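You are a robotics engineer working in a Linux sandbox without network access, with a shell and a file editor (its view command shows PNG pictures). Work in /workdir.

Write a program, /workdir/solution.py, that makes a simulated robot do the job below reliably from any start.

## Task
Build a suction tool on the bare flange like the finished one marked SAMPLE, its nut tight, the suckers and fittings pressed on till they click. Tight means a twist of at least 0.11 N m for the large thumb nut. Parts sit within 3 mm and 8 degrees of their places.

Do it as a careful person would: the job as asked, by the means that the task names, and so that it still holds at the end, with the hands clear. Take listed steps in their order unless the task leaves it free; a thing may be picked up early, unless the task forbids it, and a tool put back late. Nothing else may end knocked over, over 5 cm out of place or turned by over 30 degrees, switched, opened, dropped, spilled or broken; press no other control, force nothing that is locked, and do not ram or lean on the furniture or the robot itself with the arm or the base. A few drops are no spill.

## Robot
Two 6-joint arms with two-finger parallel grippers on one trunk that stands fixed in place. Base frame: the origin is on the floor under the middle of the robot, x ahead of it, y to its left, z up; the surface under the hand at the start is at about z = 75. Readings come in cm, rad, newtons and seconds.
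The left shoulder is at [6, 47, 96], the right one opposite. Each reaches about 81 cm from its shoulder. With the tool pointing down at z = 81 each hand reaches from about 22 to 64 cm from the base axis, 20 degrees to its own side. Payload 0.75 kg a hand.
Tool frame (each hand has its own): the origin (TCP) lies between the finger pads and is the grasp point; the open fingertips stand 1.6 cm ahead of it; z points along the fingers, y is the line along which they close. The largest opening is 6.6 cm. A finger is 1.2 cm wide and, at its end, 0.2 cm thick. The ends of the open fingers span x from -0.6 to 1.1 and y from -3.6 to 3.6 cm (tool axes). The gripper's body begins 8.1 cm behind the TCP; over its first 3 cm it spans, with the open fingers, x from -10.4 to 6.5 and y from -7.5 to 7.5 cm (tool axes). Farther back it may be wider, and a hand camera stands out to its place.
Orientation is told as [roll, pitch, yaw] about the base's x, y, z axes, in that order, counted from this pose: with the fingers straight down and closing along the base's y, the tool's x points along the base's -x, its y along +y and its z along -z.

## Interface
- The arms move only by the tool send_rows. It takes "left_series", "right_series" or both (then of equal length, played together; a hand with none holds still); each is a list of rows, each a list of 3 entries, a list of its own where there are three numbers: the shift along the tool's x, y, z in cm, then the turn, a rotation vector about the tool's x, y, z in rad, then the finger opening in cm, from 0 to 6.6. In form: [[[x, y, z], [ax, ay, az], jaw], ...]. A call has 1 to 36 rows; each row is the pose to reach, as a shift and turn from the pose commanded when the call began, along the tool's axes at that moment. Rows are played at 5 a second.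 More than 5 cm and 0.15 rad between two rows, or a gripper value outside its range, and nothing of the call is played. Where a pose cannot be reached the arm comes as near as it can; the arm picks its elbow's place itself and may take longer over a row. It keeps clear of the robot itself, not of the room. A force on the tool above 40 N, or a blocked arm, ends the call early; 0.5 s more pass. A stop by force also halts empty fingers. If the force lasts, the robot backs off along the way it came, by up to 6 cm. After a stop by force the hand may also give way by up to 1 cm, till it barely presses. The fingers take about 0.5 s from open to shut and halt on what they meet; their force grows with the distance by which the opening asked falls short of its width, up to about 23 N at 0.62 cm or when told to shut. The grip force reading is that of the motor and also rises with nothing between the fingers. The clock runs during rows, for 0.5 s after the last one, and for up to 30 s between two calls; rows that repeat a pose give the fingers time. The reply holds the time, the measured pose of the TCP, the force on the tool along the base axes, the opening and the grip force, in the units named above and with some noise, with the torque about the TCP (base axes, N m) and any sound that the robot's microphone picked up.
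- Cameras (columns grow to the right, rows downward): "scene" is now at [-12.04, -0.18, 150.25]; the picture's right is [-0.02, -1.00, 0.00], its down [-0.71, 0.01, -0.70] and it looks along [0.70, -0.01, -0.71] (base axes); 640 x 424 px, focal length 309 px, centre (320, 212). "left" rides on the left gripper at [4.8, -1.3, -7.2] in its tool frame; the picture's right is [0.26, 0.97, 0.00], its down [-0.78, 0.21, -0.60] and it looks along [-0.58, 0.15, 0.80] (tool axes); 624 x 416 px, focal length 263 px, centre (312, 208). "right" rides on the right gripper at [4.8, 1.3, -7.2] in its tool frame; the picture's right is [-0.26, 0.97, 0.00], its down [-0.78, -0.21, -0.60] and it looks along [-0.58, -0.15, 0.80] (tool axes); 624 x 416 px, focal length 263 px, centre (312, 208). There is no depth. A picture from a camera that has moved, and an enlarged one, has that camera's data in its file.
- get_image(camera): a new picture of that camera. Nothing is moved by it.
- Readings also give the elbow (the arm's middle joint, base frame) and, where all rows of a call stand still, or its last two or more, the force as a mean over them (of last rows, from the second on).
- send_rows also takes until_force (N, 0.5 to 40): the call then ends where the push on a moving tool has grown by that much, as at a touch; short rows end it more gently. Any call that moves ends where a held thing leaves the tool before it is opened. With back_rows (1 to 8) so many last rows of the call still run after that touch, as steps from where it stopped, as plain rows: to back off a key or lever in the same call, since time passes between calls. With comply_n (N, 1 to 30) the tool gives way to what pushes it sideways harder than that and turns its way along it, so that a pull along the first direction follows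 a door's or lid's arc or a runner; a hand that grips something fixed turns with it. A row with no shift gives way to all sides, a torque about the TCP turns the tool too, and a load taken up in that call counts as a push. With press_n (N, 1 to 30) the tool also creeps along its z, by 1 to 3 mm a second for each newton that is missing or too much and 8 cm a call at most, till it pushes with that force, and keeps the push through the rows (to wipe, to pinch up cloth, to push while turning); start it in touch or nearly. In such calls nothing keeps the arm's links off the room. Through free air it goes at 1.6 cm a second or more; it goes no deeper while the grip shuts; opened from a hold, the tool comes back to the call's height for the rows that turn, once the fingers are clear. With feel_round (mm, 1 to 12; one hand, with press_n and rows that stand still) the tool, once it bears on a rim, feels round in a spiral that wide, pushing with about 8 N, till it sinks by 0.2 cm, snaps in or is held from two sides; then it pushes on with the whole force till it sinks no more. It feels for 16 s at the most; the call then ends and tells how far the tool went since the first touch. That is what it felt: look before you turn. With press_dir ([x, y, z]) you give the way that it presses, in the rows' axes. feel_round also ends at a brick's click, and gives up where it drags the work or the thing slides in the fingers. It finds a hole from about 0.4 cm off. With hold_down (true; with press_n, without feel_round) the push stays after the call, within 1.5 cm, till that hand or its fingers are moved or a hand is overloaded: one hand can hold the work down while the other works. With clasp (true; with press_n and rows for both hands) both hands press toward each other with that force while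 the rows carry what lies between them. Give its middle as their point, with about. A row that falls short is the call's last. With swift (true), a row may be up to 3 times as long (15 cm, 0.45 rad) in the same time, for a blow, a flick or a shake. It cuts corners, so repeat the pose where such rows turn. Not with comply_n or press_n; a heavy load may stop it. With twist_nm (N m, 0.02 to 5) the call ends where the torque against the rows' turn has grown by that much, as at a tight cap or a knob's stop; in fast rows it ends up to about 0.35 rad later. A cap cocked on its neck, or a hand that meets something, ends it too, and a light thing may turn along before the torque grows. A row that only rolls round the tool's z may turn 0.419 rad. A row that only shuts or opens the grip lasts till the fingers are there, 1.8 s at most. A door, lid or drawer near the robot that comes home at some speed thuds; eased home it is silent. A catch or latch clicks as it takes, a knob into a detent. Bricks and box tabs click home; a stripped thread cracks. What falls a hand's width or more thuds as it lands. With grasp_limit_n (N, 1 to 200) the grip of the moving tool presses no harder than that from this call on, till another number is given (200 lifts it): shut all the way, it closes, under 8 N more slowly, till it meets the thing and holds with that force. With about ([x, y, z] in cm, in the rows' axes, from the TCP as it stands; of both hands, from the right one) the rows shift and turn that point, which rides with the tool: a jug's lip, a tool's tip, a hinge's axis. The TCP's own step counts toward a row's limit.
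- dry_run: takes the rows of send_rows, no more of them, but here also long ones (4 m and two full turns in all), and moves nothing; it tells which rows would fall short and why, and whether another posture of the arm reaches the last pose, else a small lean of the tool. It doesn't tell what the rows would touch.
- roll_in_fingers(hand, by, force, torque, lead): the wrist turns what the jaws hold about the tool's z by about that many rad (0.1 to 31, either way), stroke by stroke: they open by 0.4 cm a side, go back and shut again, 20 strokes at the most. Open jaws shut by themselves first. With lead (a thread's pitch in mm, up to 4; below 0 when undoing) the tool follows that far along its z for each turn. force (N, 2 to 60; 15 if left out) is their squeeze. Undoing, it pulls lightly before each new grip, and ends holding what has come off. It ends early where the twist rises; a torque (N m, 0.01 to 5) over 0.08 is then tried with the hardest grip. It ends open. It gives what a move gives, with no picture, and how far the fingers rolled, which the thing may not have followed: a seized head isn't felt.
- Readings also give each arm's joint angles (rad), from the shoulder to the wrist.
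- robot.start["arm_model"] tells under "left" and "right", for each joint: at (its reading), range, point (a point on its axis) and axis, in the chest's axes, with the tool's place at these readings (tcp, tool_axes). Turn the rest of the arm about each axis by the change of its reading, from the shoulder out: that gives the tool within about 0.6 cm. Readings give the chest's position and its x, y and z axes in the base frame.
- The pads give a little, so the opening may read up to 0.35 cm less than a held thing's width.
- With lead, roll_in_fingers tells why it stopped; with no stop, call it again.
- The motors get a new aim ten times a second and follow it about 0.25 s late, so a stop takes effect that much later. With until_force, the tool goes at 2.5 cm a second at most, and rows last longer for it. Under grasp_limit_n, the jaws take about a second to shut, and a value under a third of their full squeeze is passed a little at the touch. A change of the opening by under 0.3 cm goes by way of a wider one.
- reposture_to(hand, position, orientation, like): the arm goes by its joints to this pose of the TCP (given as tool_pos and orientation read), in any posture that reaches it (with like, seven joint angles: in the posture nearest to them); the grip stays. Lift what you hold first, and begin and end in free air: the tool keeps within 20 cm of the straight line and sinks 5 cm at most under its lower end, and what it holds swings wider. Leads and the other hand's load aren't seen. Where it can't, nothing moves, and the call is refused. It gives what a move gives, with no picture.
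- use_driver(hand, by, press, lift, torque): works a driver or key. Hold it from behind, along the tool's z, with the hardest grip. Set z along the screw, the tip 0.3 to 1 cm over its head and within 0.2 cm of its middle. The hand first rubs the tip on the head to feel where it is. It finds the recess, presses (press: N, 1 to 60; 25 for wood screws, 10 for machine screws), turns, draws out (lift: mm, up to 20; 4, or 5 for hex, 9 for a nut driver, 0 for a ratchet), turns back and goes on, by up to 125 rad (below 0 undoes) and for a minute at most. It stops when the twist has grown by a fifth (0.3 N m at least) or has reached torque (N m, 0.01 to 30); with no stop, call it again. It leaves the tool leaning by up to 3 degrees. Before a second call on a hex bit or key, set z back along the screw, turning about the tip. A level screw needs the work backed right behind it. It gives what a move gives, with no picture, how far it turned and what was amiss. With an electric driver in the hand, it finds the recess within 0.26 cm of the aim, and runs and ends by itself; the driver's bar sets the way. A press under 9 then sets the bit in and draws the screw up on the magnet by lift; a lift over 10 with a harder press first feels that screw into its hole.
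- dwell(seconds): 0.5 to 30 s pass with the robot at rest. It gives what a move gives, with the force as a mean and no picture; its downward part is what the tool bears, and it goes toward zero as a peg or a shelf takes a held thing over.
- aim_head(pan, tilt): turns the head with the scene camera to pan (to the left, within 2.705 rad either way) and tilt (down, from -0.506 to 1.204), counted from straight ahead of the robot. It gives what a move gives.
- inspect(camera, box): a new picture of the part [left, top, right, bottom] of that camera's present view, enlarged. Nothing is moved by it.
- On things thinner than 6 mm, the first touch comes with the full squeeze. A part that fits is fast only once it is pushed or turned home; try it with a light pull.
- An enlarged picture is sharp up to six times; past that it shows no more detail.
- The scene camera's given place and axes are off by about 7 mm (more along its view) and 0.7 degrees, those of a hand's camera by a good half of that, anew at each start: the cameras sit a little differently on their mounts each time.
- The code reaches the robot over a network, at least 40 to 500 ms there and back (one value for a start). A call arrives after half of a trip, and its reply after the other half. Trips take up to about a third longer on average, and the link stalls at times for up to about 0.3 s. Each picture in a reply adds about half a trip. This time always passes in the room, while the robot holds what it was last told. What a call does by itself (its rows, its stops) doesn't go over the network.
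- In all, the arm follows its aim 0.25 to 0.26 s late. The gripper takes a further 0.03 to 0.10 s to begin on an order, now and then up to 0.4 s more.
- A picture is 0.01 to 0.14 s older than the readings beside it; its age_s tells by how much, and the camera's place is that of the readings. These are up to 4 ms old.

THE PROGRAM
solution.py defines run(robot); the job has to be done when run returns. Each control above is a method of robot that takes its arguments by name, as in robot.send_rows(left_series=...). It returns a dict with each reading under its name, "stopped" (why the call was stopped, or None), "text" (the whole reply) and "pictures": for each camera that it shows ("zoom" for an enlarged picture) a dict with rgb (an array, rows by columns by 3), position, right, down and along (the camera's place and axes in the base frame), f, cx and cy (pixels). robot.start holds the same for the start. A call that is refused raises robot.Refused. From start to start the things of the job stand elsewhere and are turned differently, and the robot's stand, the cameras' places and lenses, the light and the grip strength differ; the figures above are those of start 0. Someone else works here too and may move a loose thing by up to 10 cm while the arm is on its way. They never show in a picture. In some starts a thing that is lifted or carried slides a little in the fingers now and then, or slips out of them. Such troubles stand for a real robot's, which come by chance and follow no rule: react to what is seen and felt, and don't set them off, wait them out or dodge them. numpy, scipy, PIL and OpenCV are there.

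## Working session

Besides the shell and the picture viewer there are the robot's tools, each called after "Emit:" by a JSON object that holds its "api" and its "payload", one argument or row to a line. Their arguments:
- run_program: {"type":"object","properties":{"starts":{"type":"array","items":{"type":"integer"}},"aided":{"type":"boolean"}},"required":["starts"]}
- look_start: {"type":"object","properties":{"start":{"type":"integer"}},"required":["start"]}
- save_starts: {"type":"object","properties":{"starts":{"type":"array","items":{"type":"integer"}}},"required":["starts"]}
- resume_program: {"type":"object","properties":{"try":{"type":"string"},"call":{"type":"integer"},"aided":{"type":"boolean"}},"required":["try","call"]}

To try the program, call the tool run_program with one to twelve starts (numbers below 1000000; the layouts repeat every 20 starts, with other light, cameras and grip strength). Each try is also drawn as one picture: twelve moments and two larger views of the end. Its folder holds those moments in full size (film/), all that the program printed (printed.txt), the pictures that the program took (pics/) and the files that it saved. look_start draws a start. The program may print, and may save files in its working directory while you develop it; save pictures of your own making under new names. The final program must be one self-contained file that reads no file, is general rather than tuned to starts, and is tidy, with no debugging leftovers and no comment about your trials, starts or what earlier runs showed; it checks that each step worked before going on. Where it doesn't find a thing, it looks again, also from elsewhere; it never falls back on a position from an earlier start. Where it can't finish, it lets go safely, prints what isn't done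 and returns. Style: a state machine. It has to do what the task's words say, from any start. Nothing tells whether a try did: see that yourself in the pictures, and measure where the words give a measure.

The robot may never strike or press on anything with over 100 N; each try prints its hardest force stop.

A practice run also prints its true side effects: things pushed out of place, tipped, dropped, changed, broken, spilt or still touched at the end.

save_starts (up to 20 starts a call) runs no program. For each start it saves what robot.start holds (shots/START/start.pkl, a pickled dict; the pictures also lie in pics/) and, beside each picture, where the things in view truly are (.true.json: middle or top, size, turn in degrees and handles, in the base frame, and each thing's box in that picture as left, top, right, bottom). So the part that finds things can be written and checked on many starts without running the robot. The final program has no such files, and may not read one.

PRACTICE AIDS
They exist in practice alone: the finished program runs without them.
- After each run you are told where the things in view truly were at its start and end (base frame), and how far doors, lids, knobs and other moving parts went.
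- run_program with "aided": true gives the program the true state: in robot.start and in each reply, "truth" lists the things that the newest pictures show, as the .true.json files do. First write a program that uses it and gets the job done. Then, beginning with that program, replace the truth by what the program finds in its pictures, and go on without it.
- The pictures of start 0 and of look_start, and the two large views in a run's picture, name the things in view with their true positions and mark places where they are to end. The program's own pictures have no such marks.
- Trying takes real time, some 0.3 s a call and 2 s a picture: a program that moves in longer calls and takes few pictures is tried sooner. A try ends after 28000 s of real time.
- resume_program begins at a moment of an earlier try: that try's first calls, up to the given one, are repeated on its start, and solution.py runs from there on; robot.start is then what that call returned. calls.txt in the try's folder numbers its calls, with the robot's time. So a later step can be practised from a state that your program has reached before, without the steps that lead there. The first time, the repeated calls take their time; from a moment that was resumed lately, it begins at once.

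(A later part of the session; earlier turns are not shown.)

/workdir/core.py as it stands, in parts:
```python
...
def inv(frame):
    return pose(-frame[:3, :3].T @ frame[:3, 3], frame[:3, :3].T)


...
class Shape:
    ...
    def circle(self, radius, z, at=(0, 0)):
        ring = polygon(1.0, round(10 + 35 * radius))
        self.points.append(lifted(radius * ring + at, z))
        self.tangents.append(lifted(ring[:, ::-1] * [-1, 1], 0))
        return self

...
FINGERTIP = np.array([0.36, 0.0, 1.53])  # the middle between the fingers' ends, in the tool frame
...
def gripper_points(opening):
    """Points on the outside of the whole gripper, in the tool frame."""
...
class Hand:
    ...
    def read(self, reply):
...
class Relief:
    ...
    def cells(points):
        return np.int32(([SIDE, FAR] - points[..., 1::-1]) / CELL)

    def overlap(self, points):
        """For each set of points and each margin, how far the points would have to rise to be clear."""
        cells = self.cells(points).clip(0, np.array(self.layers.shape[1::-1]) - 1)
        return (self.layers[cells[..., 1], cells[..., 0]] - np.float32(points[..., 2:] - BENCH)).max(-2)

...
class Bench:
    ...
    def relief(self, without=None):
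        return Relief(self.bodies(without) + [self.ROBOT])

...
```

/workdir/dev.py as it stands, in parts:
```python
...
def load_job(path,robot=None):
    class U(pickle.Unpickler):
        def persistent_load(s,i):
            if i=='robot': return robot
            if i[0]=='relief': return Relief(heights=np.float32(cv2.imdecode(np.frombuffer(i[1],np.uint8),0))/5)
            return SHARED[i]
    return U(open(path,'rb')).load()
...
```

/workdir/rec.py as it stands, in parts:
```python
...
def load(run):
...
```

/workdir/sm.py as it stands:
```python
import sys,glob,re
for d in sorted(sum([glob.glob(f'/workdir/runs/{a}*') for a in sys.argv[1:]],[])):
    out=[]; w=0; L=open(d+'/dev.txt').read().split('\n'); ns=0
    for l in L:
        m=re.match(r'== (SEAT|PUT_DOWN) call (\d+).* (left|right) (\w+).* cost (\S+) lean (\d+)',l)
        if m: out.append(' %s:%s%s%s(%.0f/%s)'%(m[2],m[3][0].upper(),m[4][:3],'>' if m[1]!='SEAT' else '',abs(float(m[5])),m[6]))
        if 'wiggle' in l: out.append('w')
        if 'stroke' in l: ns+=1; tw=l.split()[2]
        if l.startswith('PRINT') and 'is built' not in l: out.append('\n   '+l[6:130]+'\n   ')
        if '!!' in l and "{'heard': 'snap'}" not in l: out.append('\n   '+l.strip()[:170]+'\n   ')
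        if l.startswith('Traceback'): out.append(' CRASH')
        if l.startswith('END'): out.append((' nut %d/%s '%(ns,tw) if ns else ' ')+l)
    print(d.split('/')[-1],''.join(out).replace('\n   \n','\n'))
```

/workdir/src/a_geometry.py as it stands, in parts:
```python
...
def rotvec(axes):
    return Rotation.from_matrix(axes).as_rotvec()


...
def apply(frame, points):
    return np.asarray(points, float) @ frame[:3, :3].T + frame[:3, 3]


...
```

Emit:
{"api": "run_program", "payload": {
  "starts": [1,2,3,4,5,8],
  "aided": true
}}

```text
start 1: the program ran to its end; ended at 647 s after 302 calls; force stops 0; side effects: none; picture: runs/018_start1/film.png
truly, at the start (base frame, cm): bare tool flange middle [38.6, -0.3, 78.9], turned 17.0 degrees; red collar middle [37.0, 12.3, 76.2], turned -177.0 degrees; black cross arm middle [44.1, 14.6, 76.6], turned 101.0 degrees; white cross arm middle [23.9, 1.8, 76.1], turned -110.0 degrees; large thumb nut middle [29.4, -21.3, 75.7], turned 166.0 degrees; black hose fitting middle [38.3, -28.0, 76.2], turned -63.0 degrees; brass silencer middle [26.2, -27.1, 76.3], turned -22.0 degrees; blue sucker middle [33.5, 18.5, 76.1], turned 143.0 degrees; blue sucker middle [32.0, 11.1, 76.1], turned -174.0 degrees; blue sucker middle [24.8, -13.6, 76.1], turned -31.0 degrees; blue sucker middle [32.5, -16.4, 76.1], turned 20.0 degrees; short test block middle [50.0, -25.0, 78.7], turned -93.0 degrees; small wooden holder middle [39.5, -17.0, 75.5], turned -90.0 degrees; middle test block middle [58.0, -23.5, 79.5], turned -88.0 degrees; power switch middle [59.2, -33.2, 79.8], turned to 20.0 degrees (shut 0.0, open 20.0); down button middle [58.7, -37.7, 79.8], slid to -0.0 (shut 0.0, open 0.3)
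truly, at the end (base frame, cm): bare tool flange middle [34.1, 0.3, 78.9], turned 16.0 degrees; red collar middle [34.0, 0.3, 77.8], turned 138.0 degrees; black cross arm middle [34.1, 0.3, 80.6], turned -164.0 degrees; white cross arm middle [44.7, 14.6, 75.9], turned 67.0 degrees; large thumb nut middle [29.4, -21.3, 75.7], turned 166.0 degrees; black hose fitting middle [31.4, -3.6, 77.1], turned -46.0 degrees; brass silencer middle [38.4, -1.6, 77.1], turned 75.0 degrees; blue sucker middle [33.5, 18.5, 76.1], turned 143.0 degrees; blue sucker middle [32.0, 11.1, 76.1], turned -174.0 degrees; blue sucker middle [24.8, -13.6, 76.1], turned -31.0 degrees; blue sucker middle [32.5, -16.4, 76.1], turned 20.0 degrees; usb stick middle [46.4, -56.7, 75.4], turned -20.0 degrees; short test block middle [50.0, -25.0, 78.7], turned -93.0 degrees; speed dial middle [59.2, -45.3, 80.4], turned to 70.0 degrees (shut 0.0, open 70.0); probe button middle [59.1, -41.0, 79.8], slid to -0.0 (shut 0.0, open 0.3); down button middle [58.7, -37.7, 79.8], slid to -0.0 (shut 0.0, open 0.3)
truly, parts that move: power switch turns from 0 (shut) to 20 (open) degrees: 20 at the start, 20 to 20 on the way, 20 at the end; down button slides from 0 (shut) to 3 (open) mm: -0 at the start, -0 to -0 on the way, -0 at the end; speed dial turns from 0 (shut) to 70 (open) degrees: 70 at the start, 70 to 70 on the way, 70 at the end; probe button slides from 0 (shut) to 3 (open) mm: -0 at the start, -0 to -0 on the way, -0 at the end; parts scale tare button slides from 0 (shut) to 2 (open) mm: -0 at the start, -0 to -0 on the way, -0 at the end

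start 2: the program ran to its end; ended at 691 s after 499 calls; force stops 0; side effects: none; picture: runs/018_start2/film.png
truly, at the start (base frame, cm): bare tool flange middle [43.0, 8.6, 78.9], turned -88.0 degrees; red collar middle [29.9, 10.0, 76.2], turned -12.0 degrees; black cross arm middle [36.7, 26.5, 76.6], turned 178.0 degrees; white cross arm middle [34.4, -2.4, 76.1], turned -82.0 degrees; large thumb nut middle [28.5, -6.6, 75.7], turned 151.0 degrees; black hose fitting middle [44.5, -1.3, 76.2], turned 12.0 degrees; brass silencer middle [34.5, 11.7, 76.3], turned -170.0 degrees; blue sucker middle [24.7, 15.2, 76.1], turned -80.0 degrees; blue sucker middle [32.5, 16.1, 76.1], turned 3.0 degrees; blue sucker middle [37.1, -15.2, 76.1], turned -98.0 degrees; blue sucker middle [32.7, -23.5, 76.1], turned 67.0 degrees; small wooden holder middle [44.5, -12.0, 75.5], turned -90.0 degrees; short test block middle [55.0, -20.0, 78.7], turned -93.0 degrees; middle test block middle [63.0, -18.5, 79.5], turned -88.0 degrees; power switch middle [64.2, -28.2, 79.8], turned to 20.0 degrees (shut 0.0, open 20.0); tall test block middle [71.0, -20.0, 80.5], turned -82.0 degrees
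truly, at the end (base frame, cm): bare tool flange middle [35.1, 1.7, 78.9], turned -113.0 degrees; red collar middle [35.1, 1.7, 77.8], turned -35.0 degrees; black cross arm middle [35.1, 1.7, 80.6], turned 66.0 degrees; white cross arm middle [35.1, 1.7, 81.1], turned 157.0 degrees; large thumb nut middle [35.1, 1.7, 81.7], turned 145.0 degrees; black hose fitting middle [33.7, 6.2, 77.1], turned -42.0 degrees; brass silencer middle [30.9, -0.4, 77.1], turned -86.0 degrees; blue sucker middle [37.3, 6.8, 82.5], turned -167.0 degrees; blue sucker middle [29.9, 3.9, 82.5], turned 12.0 degrees; blue sucker middle [32.9, -3.4, 82.5], turned -94.0 degrees; blue sucker middle [40.2, -0.5, 82.5], turned -166.0 degrees; usb stick middle [51.4, -51.7, 75.4], turned -20.0 degrees; speed dial middle [64.2, -40.3, 80.4], turned to 70.0 degrees (shut 0.0, open 70.0); short test block middle [55.0, -20.0, 78.7], turned -93.0 degrees; small wooden holder middle [44.5, -12.0, 75.5], turned -90.0 degrees; emergency stop middle [70.1, -39.7, 81.5], slid to 0.0 (shut 0.0, open 0.7)
truly, parts that move: power switch turns from 0 (shut) to 20 (open) degrees: 20 at the start, 20 to 20 on the way, 20 at the end; down button slides from 0 (shut) to 3 (open) mm: -0 at the start, -0 to -0 on the way, -0 at the end; speed dial turns from 0 (shut) to 70 (open) degrees: 70 at the start, 70 to 70 on the way, 70 at the end; probe button slides from 0 (shut) to 3 (open) mm: -0 at the start, -0 to -0 on the way, -0 at the end; parts scale tare button slides from 0 (shut) to 2 (open) mm: -0 at the start, -0 to -0 on the way, -0 at the end; emergency stop slides from 0 (shut) to 7 (open) mm: 0 at the start, 0 to 0 on the way, 0 at the end

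start 3: the program ran to its end; ended at 1006 s after 536 calls; force stops 0; side effects: none; picture: runs/018_start3/film.png
truly, at the start (base frame, cm): bare tool flange middle [45.9, -9.7, 78.9], turned 109.0 degrees; red collar middle [27.9, -5.0, 76.2], turned 95.0 degrees; black cross arm middle [43.4, 20.6, 76.6], turned -77.0 degrees; white cross arm middle [29.6, -13.6, 76.1], turned 3.0 degrees; large thumb nut middle [37.2, 1.3, 75.7], turned -102.0 degrees; black hose fitting middle [31.6, -18.3, 76.2], turned 100.0 degrees; brass silencer middle [34.1, -37.3, 76.3], turned -145.0 degrees; blue sucker middle [36.8, 17.7, 76.1], turned 138.0 degrees; blue sucker middle [36.1, 11.6, 76.1], turned -90.0 degrees; blue sucker middle [45.7, 8.0, 76.1], turned 99.0 degrees; blue sucker middle [31.5, -27.6, 76.1], turned -175.0 degrees; small wooden holder middle [44.5, -22.0, 75.5], turned -90.0 degrees; short test block middle [55.0, -30.0, 78.7], turned -93.0 degrees; middle test block middle [63.0, -28.5, 79.5], turned -88.0 degrees; power switch middle [64.2, -38.2, 79.8], turned to 20.0 degrees (shut 0.0, open 20.0); down button middle [63.7, -42.7, 79.8], slid to -0.0 (shut 0.0, open 0.3)
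truly, at the end (base frame, cm): bare tool flange middle [33.7, -1.3, 78.9], turned 31.0 degrees; red collar middle [33.8, -1.4, 77.8], turned 23.0 degrees; black cross arm middle [33.7, -1.3, 80.6], turned -148.0 degrees; white cross arm middle [33.7, -1.3, 81.1], turned -59.0 degrees; large thumb nut middle [33.7, -1.3, 81.7], turned 165.0 degrees; brass silencer middle [38.4, -2.0, 77.1], turned 20.0 degrees; blue sucker middle [29.0, -4.3, 82.5], turned -104.0 degrees; blue sucker middle [30.9, 3.4, 82.5], turned -102.0 degrees; blue sucker middle [38.4, 1.6, 82.5], turned 26.0 degrees; blue sucker middle [36.6, -6.1, 82.5], turned -114.0 degrees; short test block middle [55.0, -30.0, 78.7], turned -93.0 degrees; small wooden holder middle [44.5, -22.0, 75.5], turned -90.0 degrees; usb stick middle [51.4, -61.7, 75.4], turned -20.0 degrees; down button middle [63.7, -42.7, 79.8], slid to -0.0 (shut 0.0, open 0.3); probe button middle [64.1, -46.0, 79.8], slid to -0.0 (shut 0.0, open 0.3); power switch middle [64.2, -38.2, 79.8], turned to 20.0 degrees (shut 0.0, open 20.0)
truly, parts that move: power switch turns from 0 (shut) to 20 (open) degrees: 20 at the start, 20 to 20 on the way, 20 at the end; down button slides from 0 (shut) to 3 (open) mm: -0 at the start, -0 to -0 on the way, -0 at the end; probe button slides from 0 (shut) to 3 (open) mm: -0 at the start, -0 to -0 on the way, -0 at the end; parts scale tare button slides from 0 (shut) to 2 (open) mm: -0 at the start, -0 to -0 on the way, -0 at the end

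start 4: the program ran to its end; ended at 825 s after 459 calls; force stops 0; side effects: none; picture: runs/018_start4/film.png
truly, at the start (base frame, cm): bare tool flange middle [41.3, 5.1, 78.9], turned 36.0 degrees; red collar middle [33.9, 17.7, 76.2], turned -5.0 degrees; black cross arm middle [29.4, 33.1, 76.6], turned 138.0 degrees; white cross arm middle [25.8, -15.2, 76.1], turned -97.0 degrees; large thumb nut middle [22.9, 0.6, 75.7], turned 164.0 degrees; black hose fitting middle [23.0, 20.9, 76.2], turned -40.0 degrees; blue sucker middle [45.4, 18.5, 76.1], turned 166.0 degrees; blue sucker middle [27.7, 21.7, 76.1], turned 84.0 degrees; blue sucker middle [21.8, 6.2, 76.1], turned 24.0 degrees; blue sucker middle [33.2, -5.3, 76.1], turned 161.0 degrees; small wooden holder middle [39.5, -7.0, 75.5], turned -90.0 degrees; short test block middle [50.0, -15.0, 78.7], turned -93.0 degrees; middle test block middle [58.0, -13.5, 79.5], turned -88.0 degrees; power switch middle [59.2, -23.2, 79.8], turned to 20.0 degrees (shut 0.0, open 20.0); lid middle [78.0, 37.0, 96.0], turned -90.0 degrees
truly, at the end (base frame, cm): bare tool flange middle [31.8, 5.1, 78.9], turned 15.0 degrees; red collar middle [31.8, 5.1, 77.8], turned -40.0 degrees; black cross arm middle [31.8, 5.1, 80.6], turned 15.0 degrees; white cross arm middle [31.8, 5.1, 81.1], turned -74.0 degrees; large thumb nut middle [31.8, 5.1, 81.7], turned -105.0 degrees; black hose fitting middle [29.1, 1.3, 77.1], turned 6.0 degrees; brass silencer middle [36.0, 3.2, 77.1], turned 116.0 degrees; blue sucker middle [37.2, 6.6, 82.5], turned 6.0 degrees; blue sucker middle [30.2, 10.4, 82.5], turned 42.0 degrees; blue sucker middle [33.4, -0.3, 82.5], turned 114.0 degrees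; blue sucker middle [26.4, 3.6, 82.5], turned 99.0 degrees; usb stick middle [46.4, -46.7, 75.4], turned -20.0 degrees; speed dial middle [59.2, -35.3, 80.4], turned to 70.0 degrees (shut 0.0, open 70.0); short test block middle [50.0, -15.0, 78.7], turned -93.0 degrees; emergency stop middle [65.1, -34.7, 81.5], slid to 0.0 (shut 0.0, open 0.7); jog box middle [62.8, -28.9, 77.3], turned -84.0 degrees
truly, parts that move: power switch turns from 0 (shut) to 20 (open) degrees: 20 at the start, 20 to 20 on the way, 20 at the end; speed dial turns from 0 (shut) to 70 (open) degrees: 70 at the start, 70 to 70 on the way, 70 at the end; probe button slides from 0 (shut) to 3 (open) mm: -0 at the start, -0 to -0 on the way, -0 at the end; down button slides from 0 (shut) to 3 (open) mm: -0 at the start, -0 to -0 on the way, -0 at the end; cycle button slides from 0 (shut) to 3 (open) mm: -0 at the start, -0 to -0 on the way, -0 at the end; parts scale tare button slides from 0 (shut) to 2 (open) mm: -0 at the start, -0 to -0 on the way, -0 at the end; emergency stop slides from 0 (shut) to 7 (open) mm: 0 at the start, 0 to 0 on the way, 0 at the end

start 5: the program ran to its end; ended at 835 s after 497 calls; force stops 1, the hardest at 43 N; side effects: none; picture: runs/018_start5/film.png
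truly, at the start (base frame, cm): bare tool flange middle [45.0, 1.0, 78.9], turned 100.0 degrees; red collar middle [35.0, -22.4, 76.2], turned 17.0 degrees; black cross arm middle [40.8, 21.9, 76.6], turned 107.0 degrees; white cross arm middle [33.8, -29.2, 76.1], turned 1.0 degrees; large thumb nut middle [29.6, -18.1, 75.7], turned 150.0 degrees; black hose fitting middle [38.5, -15.6, 76.2], turned 77.0 degrees; blue sucker middle [27.9, 21.3, 76.1], turned -105.0 degrees; blue sucker middle [31.1, -9.9, 76.1], turned -44.0 degrees; blue sucker middle [28.9, 4.2, 76.1], turned 138.0 degrees; blue sucker middle [24.7, -15.5, 76.1], turned -79.0 degrees; small wooden holder middle [44.5, -17.0, 75.5], turned -90.0 degrees; short test block middle [55.0, -25.0, 78.7], turned -93.0 degrees
truly, at the end (base frame, cm): bare tool flange middle [36.6, 1.4, 78.9], turned 50.0 degrees; red collar middle [36.7, 1.4, 77.8], turned -24.0 degrees; black cross arm middle [36.6, 1.4, 80.6], turned 48.0 degrees; white cross arm middle [36.6, 1.4, 81.1], turned 139.0 degrees; large thumb nut middle [36.6, 1.4, 81.7], turned 35.0 degrees; black hose fitting middle [36.6, -3.3, 77.1], turned 114.0 degrees; brass silencer middle [41.2, 2.3, 77.1], turned -73.0 degrees; blue sucker middle [32.4, 5.1, 82.5], turned -102.0 degrees; blue sucker middle [32.9, -2.7, 82.6], turned -61.0 degrees; blue sucker middle [40.4, 5.6, 82.5], turned 0.0 degrees; blue sucker middle [40.9, -2.2, 82.5], turned 61.0 degrees; usb stick middle [51.4, -56.7, 75.4], turned -20.0 degrees; short test block middle [55.0, -25.0, 78.7], turned -93.0 degrees; small wooden holder middle [44.5, -17.0, 75.5], turned -90.0 degrees; speed dial middle [64.2, -45.3, 80.4], turned to 70.0 degrees (shut 0.0, open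 70.0); down button middle [63.7, -37.7, 79.8], slid to -0.0 (shut 0.0, open 0.3)
truly, parts that move: down button slides from 0 (shut) to 3 (open) mm: -0 at the start, -0 to -0 on the way, -0 at the end; speed dial turns from 0 (shut) to 70 (open) degrees: 70 at the start, 70 to 70 on the way, 70 at the end; probe button slides from 0 (shut) to 3 (open) mm: -0 at the start, -0 to -0 on the way, -0 at the end; parts scale tare button slides from 0 (shut) to 2 (open) mm: -0 at the start, -0 to -0 on the way, -0 at the end; power switch turns from 0 (shut) to 20 (open) degrees: 20 at the start, 20 to 20 on the way, 20 at the end; emergency stop slides from 0 (shut) to 7 (open) mm: 0 at the start, 0 to 0 on the way, 0 at the end

start 8: the program ran to its end; ended at 704 s after 510 calls; force stops 0; side effects: none; picture: runs/018_start8/film.png
truly, at the start (base frame, cm): bare tool flange middle [44.5, 0.3, 78.9], turned -92.0 degrees; red collar middle [49.2, 9.2, 76.2], turned -90.0 degrees; black cross arm middle [34.1, 21.2, 76.6], turned 7.0 degrees; white cross arm middle [34.9, -11.9, 76.1], turned 91.0 degrees; large thumb nut middle [42.2, -27.6, 75.7], turned 8.0 degrees; black hose fitting middle [41.4, 9.3, 76.2], turned -1.0 degrees; brass silencer middle [51.6, -5.6, 76.3], turned -177.0 degrees; blue sucker middle [52.4, 17.4, 76.1], turned 79.0 degrees; blue sucker middle [35.1, 2.4, 76.1], turned -169.0 degrees; blue sucker middle [33.5, 10.6, 76.1], turned -21.0 degrees; blue sucker middle [35.9, -24.9, 76.1], turned -78.0 degrees; small wooden holder middle [49.5, -22.0, 75.5], turned -90.0 degrees; short test block middle [60.0, -30.0, 78.7], turned -93.0 degrees
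truly, at the end (base frame, cm): bare tool flange middle [38.6, 2.9, 78.9], turned -114.0 degrees; red collar middle [38.6, 2.9, 77.8], turned -131.0 degrees; black cross arm middle [38.6, 2.9, 80.6], turned -115.0 degrees; white cross arm middle [38.6, 2.9, 81.1], turned -24.0 degrees; large thumb nut middle [38.6, 2.9, 81.7], turned -8.0 degrees; black hose fitting middle [37.4, 7.4, 77.1], turned 5.0 degrees; brass silencer middle [34.4, 0.9, 77.1], turned 175.0 degrees; blue sucker middle [33.5, 5.2, 82.5], turned 89.0 degrees; blue sucker middle [43.7, 0.6, 82.5], turned 46.0 degrees; blue sucker middle [41.0, 8.0, 82.5], turned -45.0 degrees; blue sucker middle [36.3, -2.2, 82.5], turned -47.0 degrees; small wooden holder middle [49.5, -22.0, 75.5], turned -90.0 degrees; short test block middle [60.0, -30.0, 78.7], turned -93.0 degrees; usb stick middle [56.4, -61.7, 75.4], turned -20.0 degrees
truly, parts that move: parts scale tare button slides from 0 (shut) to 2 (open) mm: -0 at the start, -0 to -0 on the way, -0 at the end; power switch turns from 0 (shut) to 20 (open) degrees: 20 at the start, 20 to 20 on the way, 20 at the end; down button slides from 0 (shut) to 3 (open) mm: -0 at the start, -0 to -0 on the way, -0 at the end
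```

```bash
cd /workdir; python sm.py 018
```

```text
018_start1  45:Lfla>(0/7) 63:Rhos(0/0) 90:Rsil(0/1) 115:Lred(0/0) 141:Lbla>(2/14) 160:Lbla(4/8)w 195:Lwhi>(0/7) 213:Lwhi(12/0)
   !! 214 {'stopped': 'stopped in row 8 (left hand): the held thing left the tool; the commanded pose is now the measured one'}
   214 SEAT: stopped in row 8 (left hand): the held thing left the tool; the commanded pose is now the measured one 
   247 SEARCH: the white cross arm is nowhere to be seen 
   274 SEARCH: the white cross arm is nowhere to be seen 
   301 SEARCH: the white cross arm is nowhere to be seen 
   302 Not done: white cross arm on the post, thumb nut on the stud, first sucker on the black arm, second sucker on the black 
    END call 302 t 647.0 real 703 pics 132 cpu 86
018_start2  44:Rwhi>(0/1) 63:Lfla>(0/0) 81:Rhos(0/15)w 109:Lsil(0/7)w 136:Lred(0/1) 164:Lbla(2/1)w 204:Rwhi(2/0)ww 245:Rthu(0/7) 383:Rsuc(0/8)w 412:Lsuc(0/7)ww 443:Lsuc(0/1)w 479:Rsuc(0/2) nut 7/0.18 END call 499 t 690.7 real 923 pics 170 cpu 55
018_start3  45:Lthu>(3/3) 63:Rfla>(0/7) 80:Rhos(0/0)wwww 122:Rsil(2/15) 147:Rred(1/1)w 181:Lbla(2/0)w 218:Rwhi(4/0) 257:Lthu(0/8)www 431:Lsuc(0/10) 457:Lsuc(0/7) 481:Rsuc(0/1)w 512:Lsuc(0/1)w nut 8/0.17 END call 536 t 1006.2 real 1217 pics 173 cpu 59
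018_start4  45:Lfla>(0/1) 62:Lhos(0/7) 85:Lsil(0/1) 108:Lred(0/2) 133:Lbla(2/8) 173:Rwhi(11/0) 210:Lthu(0/0) 348:Rsuc(0/1) 374:Lsuc(0/1)ww 405:Rsuc(0/2) 432:Lsuc(0/1)w nut 7/0.19 END call 459 t 825.2 real 1063 pics 165 cpu 58
018_start5  45:Lfla>(0/14) 63:Rhos(0/0) 88:Lsil(0/5)w 116:Rred(0/7) 146:Lbla(2/1) 179:Rwhi(2/1)w 218:Rthu(0/7)w
   !! 366 {'stopped': 'stopped in row 6 (left hand): the force on the tool passed its limit at 43 N (the readings are from after the stop); the commanded pose is now the mea
   366 PICK: stopped in row 6 (left hand): the force on the tool passed its limit at 43 N (the readings are from after the stop
    386:Lsuc(0/1)w 412:Rsuc(0/4)ww 442:Rsuc(0/1)ww 479:Lsuc(0/2) nut 7/0.2 END call 497 t 835.1 real 1096 pics 169 cpu 60
018_start8  45:Lsuc>(0/1) 63:Rfla>(0/15) 81:Lhos(0/0)
   84 SEAT: the flange is not where it was seen 0.11/112 0.08/233
    94:Lhos(0/0) 116:Lfla>(0/14) 135:Rsil(0/14)w 161:Lred(0/9)w 194:Lbla(2/8)w 230:Rwhi(3/0) 265:Rthu(1/7) 400:Lsuc(1/9)w 438:Lsuc(0/1) 462:Lsuc(0/0)w 489:Rsuc(0/2)w nut 7/0.23 END call 510 t 703.5 real 957 pics 184 cpu 59
```

```bash
cd /workdir && cat > tr.py <<'E'
import rec,sys,numpy as np
d,a,b,side=sys.argv[1:5]; L=rec.load('runs/'+d)
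for i in range(int(a),int(b)+1):
    n,k,r=L[i]
    print(i,n[:4],len(k.get(side+'_series',[])),*[r.get(side+'_'+x,'') for x in('tool_pos','force','gripper_width')],r.get('heard',''),[(t['centre'],t['tilt'],t['yaw']) for t in r.get('truth',[]) if any(w in t['name'] for w in sys.argv[5:])])
E
cat > lg.sh <<'E'
#!/bin/bash
# lg.sh run from to : dev log between two calls
awk -v a=$2 -v b=$3 '{if($1=="==")n=$4; else if($2+0>0&&$2==int($2))n=$2; if(n>=a&&n<=b)print}' /workdir/runs/$1/dev.txt | grep -v "lined\|stock" | sed 's/TRUE//g;s/  */ /g' | cut -c1-${4:-200}
E
chmod +x lg.sh; ./lg.sh 018_start1 203 214; python tr.py 018_start1 211 216 left white; echo; ./lg.sh 018_start5 358 367 330;python tr.py 018_start5 362 367 left flange; echo; ./lg.sh 018_start3 286 422 400 | grep -v sight; python tr.py 018_start8 80 83 left flange
```

```text
 sight 204 white 0.73/207 [41.47 16.96 74.94] [ -0.11 0.38 -111.76] whi [40.8, 16.2] z75.0 tilt0 yaw69.0
== PICK call 204 t 374.6 real 419 left white cross arm cost 2.0 lean 0 head -70 [41.47 16.96 74.94] -> [34.72 1.02 79.9 ] white cross arm on the post
 sight 206 white 0.76/265 [41.46 16.96 74.93] [ -0.15 0.23 -111.79] whi [40.8, 16.2] z75.0 tilt0 yaw69.0
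 sight 208 white 0.74/232 [41.47 16.94 74.92] [ -0.19 0.11 -111.77] whi [40.8, 16.2] z75.0 tilt0 yaw69.0
 held 0.74/235 [ 0.23 -0. 1.06] [0. 0.2] w2.53 Fz -5.1
== SEAT call 213 t 389.1 real 436 left white cross arm cost 11.5 lean 0 head -15 [41.22 17.11 76.58] -> [34.72 1.02 79.9 ] white cross arm on the post
 !! 214 {'stopped': 'stopped in row 8 (left hand): the held thing left the tool; the commanded pose is now the measured one'}
PRINT 214 SEAT: stopped in row 8 (left hand): the held thing left the tool; the commanded pose is now the measured one 
== RECOVER call 214 t 392.4 real 440 
211 send 6 [40.61, 15.9, 76.62] [-1.7, 2.6, 2.7] 2.53  [([40.7, 16.2, 76.1], 0, 69.0)]
212 send 4 [40.45, 16.03, 78.29] [2.6, -1.8, -5.1] 2.53  [([40.6, 16.4, 77.8], 0, 69.0)]
213 insp 0     [([40.6, 16.4, 77.8], 0, 69.0)]
214 send 13 [39.27, 12.25, 85.84] [7.2, -6.1, -1.2] 0.0  [([44.7, 14.6, 75.9], 132, 67.0)]
215 send 1 [39.14, 12.36, 85.65] [6.2, -6.4, -1.1] 0.0  [([44.7, 14.6, 75.9], 132, 67.0)]
216 send 4 [39.04, 12.43, 85.68] [3.0, -2.9, -2.0] 1.11  [([44.7, 14.6, 75.9], 132, 67.0)]

 sight 361 flange 0.12/1029 0.58/1019 [37. 3.04 74.98] [ 0.13 0.11 48.94] fla [36.0, 2.5] z75.0 tilt0 yaw48.0
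== PICK call 361 t 602.4 real 792 left sucker cost 9.5 lean 23 head 48 [29.73 4.81 75. ] -> [32.8 6.73 81.28] first sucker on the white arm
 sight 363 sucker 0.86/94 [29.92 4.82 74.96] [ -0.03 -0. -15. ] suc [28.9, 4.2] z75.0 tilt0 yaw138.0
 sight 365 sucker 0.85/100 [29.93 4.82 74.93] [ -0.04 0.01 -15. ] suc [28.9, 4.2] z75.0 tilt0 yaw138.0
 !! 366 {'stopped': 'stopped in row 6 (left hand): the force on the tool passed its limit at 43 N (the readings are from after the stop); the commanded pose is now the measured one'}
PRINT 366 PICK: stopped in row 6 (left hand): the force on the tool passed its limit at 43 N (the readings are from after the stop); the commanded pose is now the measured one 
== RECOVER call 366 t 616.3 real 807 
== SURVEY call 367 t 618.4 real 810 
362 send 31 [28.41, 3.73, 85.3] [0.7, -0.5, 2.3] 4.22  [([36.0, 2.5, 78.9], 0, 48.0)]
363 insp 0     [([36.0, 2.5, 78.9], 0, 48.0)]
364 send 5 [28.63, 3.06, 81.89] [-7.8, 10.6, 30.1] 4.31  [([36.3, 2.1, 78.9], 0, 49.0)]
365 insp 0     [([36.3, 2.1, 78.9], 0, 49.0)]
366 send 6 [28.96, 2.35, 82.18] [-1.7, 1.4, 6.9] 4.26  [([36.8, 1.5, 78.9], 0, 51.0)]
367 send 6 [29.09, 2.0, 84.8] [0.1, -0.7, -4.6] 4.22  [([36.8, 1.5, 78.9], 0, 51.0)]

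 onflange thumb nut 0.63/92 0.61/92 [0.03 0.05 0.01] [ 1.72 0.15 -0. ]
== TIGHTEN call 286 t 532.4 real 640 
 nut 297 0.69/92 6.75 thu [35.5, -0.1] z81.8 tilt0 yaw-103.0 fla [35.5, -0.1] z75.0 tilt0 yaw106.0
 stroke 301 0.0 Fz 3.7 w 2.34 [0.08] 2.8:0.15
 nut 306 0.64/92 6.62 thu [35.4, -0.3] z81.7 tilt0 yaw-62.0 fla [35.4, -0.3] z75.0 tilt0 yaw104.0
 stroke 313 0.0 Fz 4.0 w 2.34 2.8:0.11
 nut 318 0.66/92 6.51 thu [35.0, -0.5] z81.6 tilt0 yaw-24.0 fla [35.0, -0.5] z75.0 tilt0 yaw102.0
 stroke 323 0.0 Fz 3.6 w 2.38 2.8:0.06
 nut 328 0.65/92 6.39 thu [34.9, -0.7] z81.5 tilt0 yaw15.0 fla [34.9, -0.7] z75.0 tilt0 yaw100.0
 stroke 332 0.0 Fz 4.3 w 2.38 2.8:0.12
 nut 337 0.71/92 6.27 thu [34.7, -0.7] z81.4 tilt0 yaw54.0 fla [34.7, -0.7] z75.0 tilt0 yaw98.0
 stroke 341 0.0 Fz 2.0 w 2.34 2.8:0.09
 nut 346 0.67/83 6.16 thu [34.3, -1.0] z81.2 tilt0 yaw93.0 fla [34.3, -1.0] z75.0 tilt0 yaw92.0
 stroke 363 0.0 Fz 3.7 w 2.38 -2.4:0.09 -2.0:0.10 -1.6:0.09 -1.2:0.05 -0.8:0.06 -0.4:0.09 -0.0:0.08 0.4:0.05 0.8:0.09 1.2:0.10 1.6:0.09 2.0:0.10 2.4:0.11 2.8:0.07
 nut 368 0.68/73 6.06 thu [34.0, -1.2] z81.1 tilt0 yaw131.0 fla [34.0, -1.2] z75.0 tilt0 yaw89.0
 stroke 403 0.16 Fz 2.5 w 2.34 -2.4:0.12 -2.0:0.08 -1.6:0.13 -1.2:0.13 -0.8:0.11 -0.4:0.08 -0.0:0.09 0.4:0.09 0.8:0.14 1.2:0.04 1.6:0.19 1.7:0.25 [0.17] 2.1:0.23 [0.19] 2.2:0.27 [0.20] 2.3:0.24 [0.16] 2.7:0.32 [0.25]
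 nut 408 0.55/66 5.95 thu [33.8, -1.2] z81.0 tilt0 yaw-174.0 fla [33.8, -1.2] z75.0 tilt0 yaw53.0
 stroke 417 0.17 Fz 2.5 w 2.38 -2.4:0.29 [0.25]
== PICK call 421 t 780.1 real 947 left sucker cost 0.4 lean 8 head -31 [35.92 19.05 75. ] -> [27.84 -3.45 81.34] second sucker on the black arm
80 send 4 [41.23, 8.99, 79.69] [1.4, -1.1, -4.1] 1.65  [([45.5, 1.5, 78.9], 0, -92.0)]
81 insp 0     [([45.5, 1.5, 78.9], 0, -92.0)]
82 send 9 [36.16, 5.53, 81.93] [3.4, -4.4, -3.1] 1.65  [([45.5, 1.5, 78.9], 0, -92.0)]
83 insp 0     [([45.5, 1.5, 78.9], 0, -92.0)]
```

```bash
cd /workdir && ./lg.sh 018_start8 63 72 | cut -c1-150; cat > t14.py <<'E'
from dev import *
L=rec.load('runs/018_start5')
class R: start=L[0][2]
j=load_job('runs/018_start5/ck/361_pick.pkl',R); t=j.transfer; h=t.hand
rel=j.bench.relief(t.thing); g=t.start@t.grasp; P=gripper_points(4.25)
print(rel.overlap(apply(g,P)), apply(g,FINGERTIP))
for i in(362,364):
    h.read(L[i][2]); print(apply(h.frame,FINGERTIP),rel.overlap(apply(h.frame,P)),np.degrees(rotvec((inv(g)@h.frame)[:3,:3])))
ims=[cv2.resize(L[i][2]['pictures']['zoom']['rgb'],(624,416)) for i in(363,)]
im=cv2.applyColorMap(np.uint8(rel.layers[...,0].clip(0)*28),cv2.COLORMAP_BONE); c=rel.cells(t.start[:3,3]); im=cv2.resize(im[c[1]-52:c[1]+52,c[0]-78:c[0]+78],None,fx=4,fy=4,interpolation=0)
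for p in apply(g,P):
    if p[2]<82: q=(rel.cells(p)-c+[78,52])*4; cv2.circle(im,(int(q[0]),int(q[1])),2,(255,int((p[2]-75)*36),0),-1)
cv2.imwrite('v/n1.png',np.hstack(ims+[im])[...,::-1])
E
python t14.py
```

```text
== PUT_DOWN call 63 t 108.4 real 128 right flange cost 0.3 lean 15 head 2 [45.22 1.31 76. ] -> [40. 3. 75.] 
 release 67 [-0.24 0.07 0.02] [ 0.5 -0.2 -0.1] Fz 0.9
 sight 71 flange 0.84/351 [40.09 3.14 75.03] [ -0.01 -0.01 -91.71] fla [39.1, 2.1] z75.0 tilt0 yaw-92.0
== PICK call 71 t 119.1 real 141 left hose fitting cost 0.3 lean 0 head -27 [42.29 10.36 75. ] -> [37.2 6.82 75.75] hose fitting in AIR IN
[-8.15  5.04  5.04  5.04  6.25] [30.    4.74 75.64]
[30.06  4.82 83.57] [-16.07  -2.88  -2.88  -2.88  -1.67] [ 0.05 -0.02 -0.49]
[30.35  4.13 80.18] [0.54 0.54 0.54 0.96 1.75] [ 1.24 -1.62 -0.26]
```

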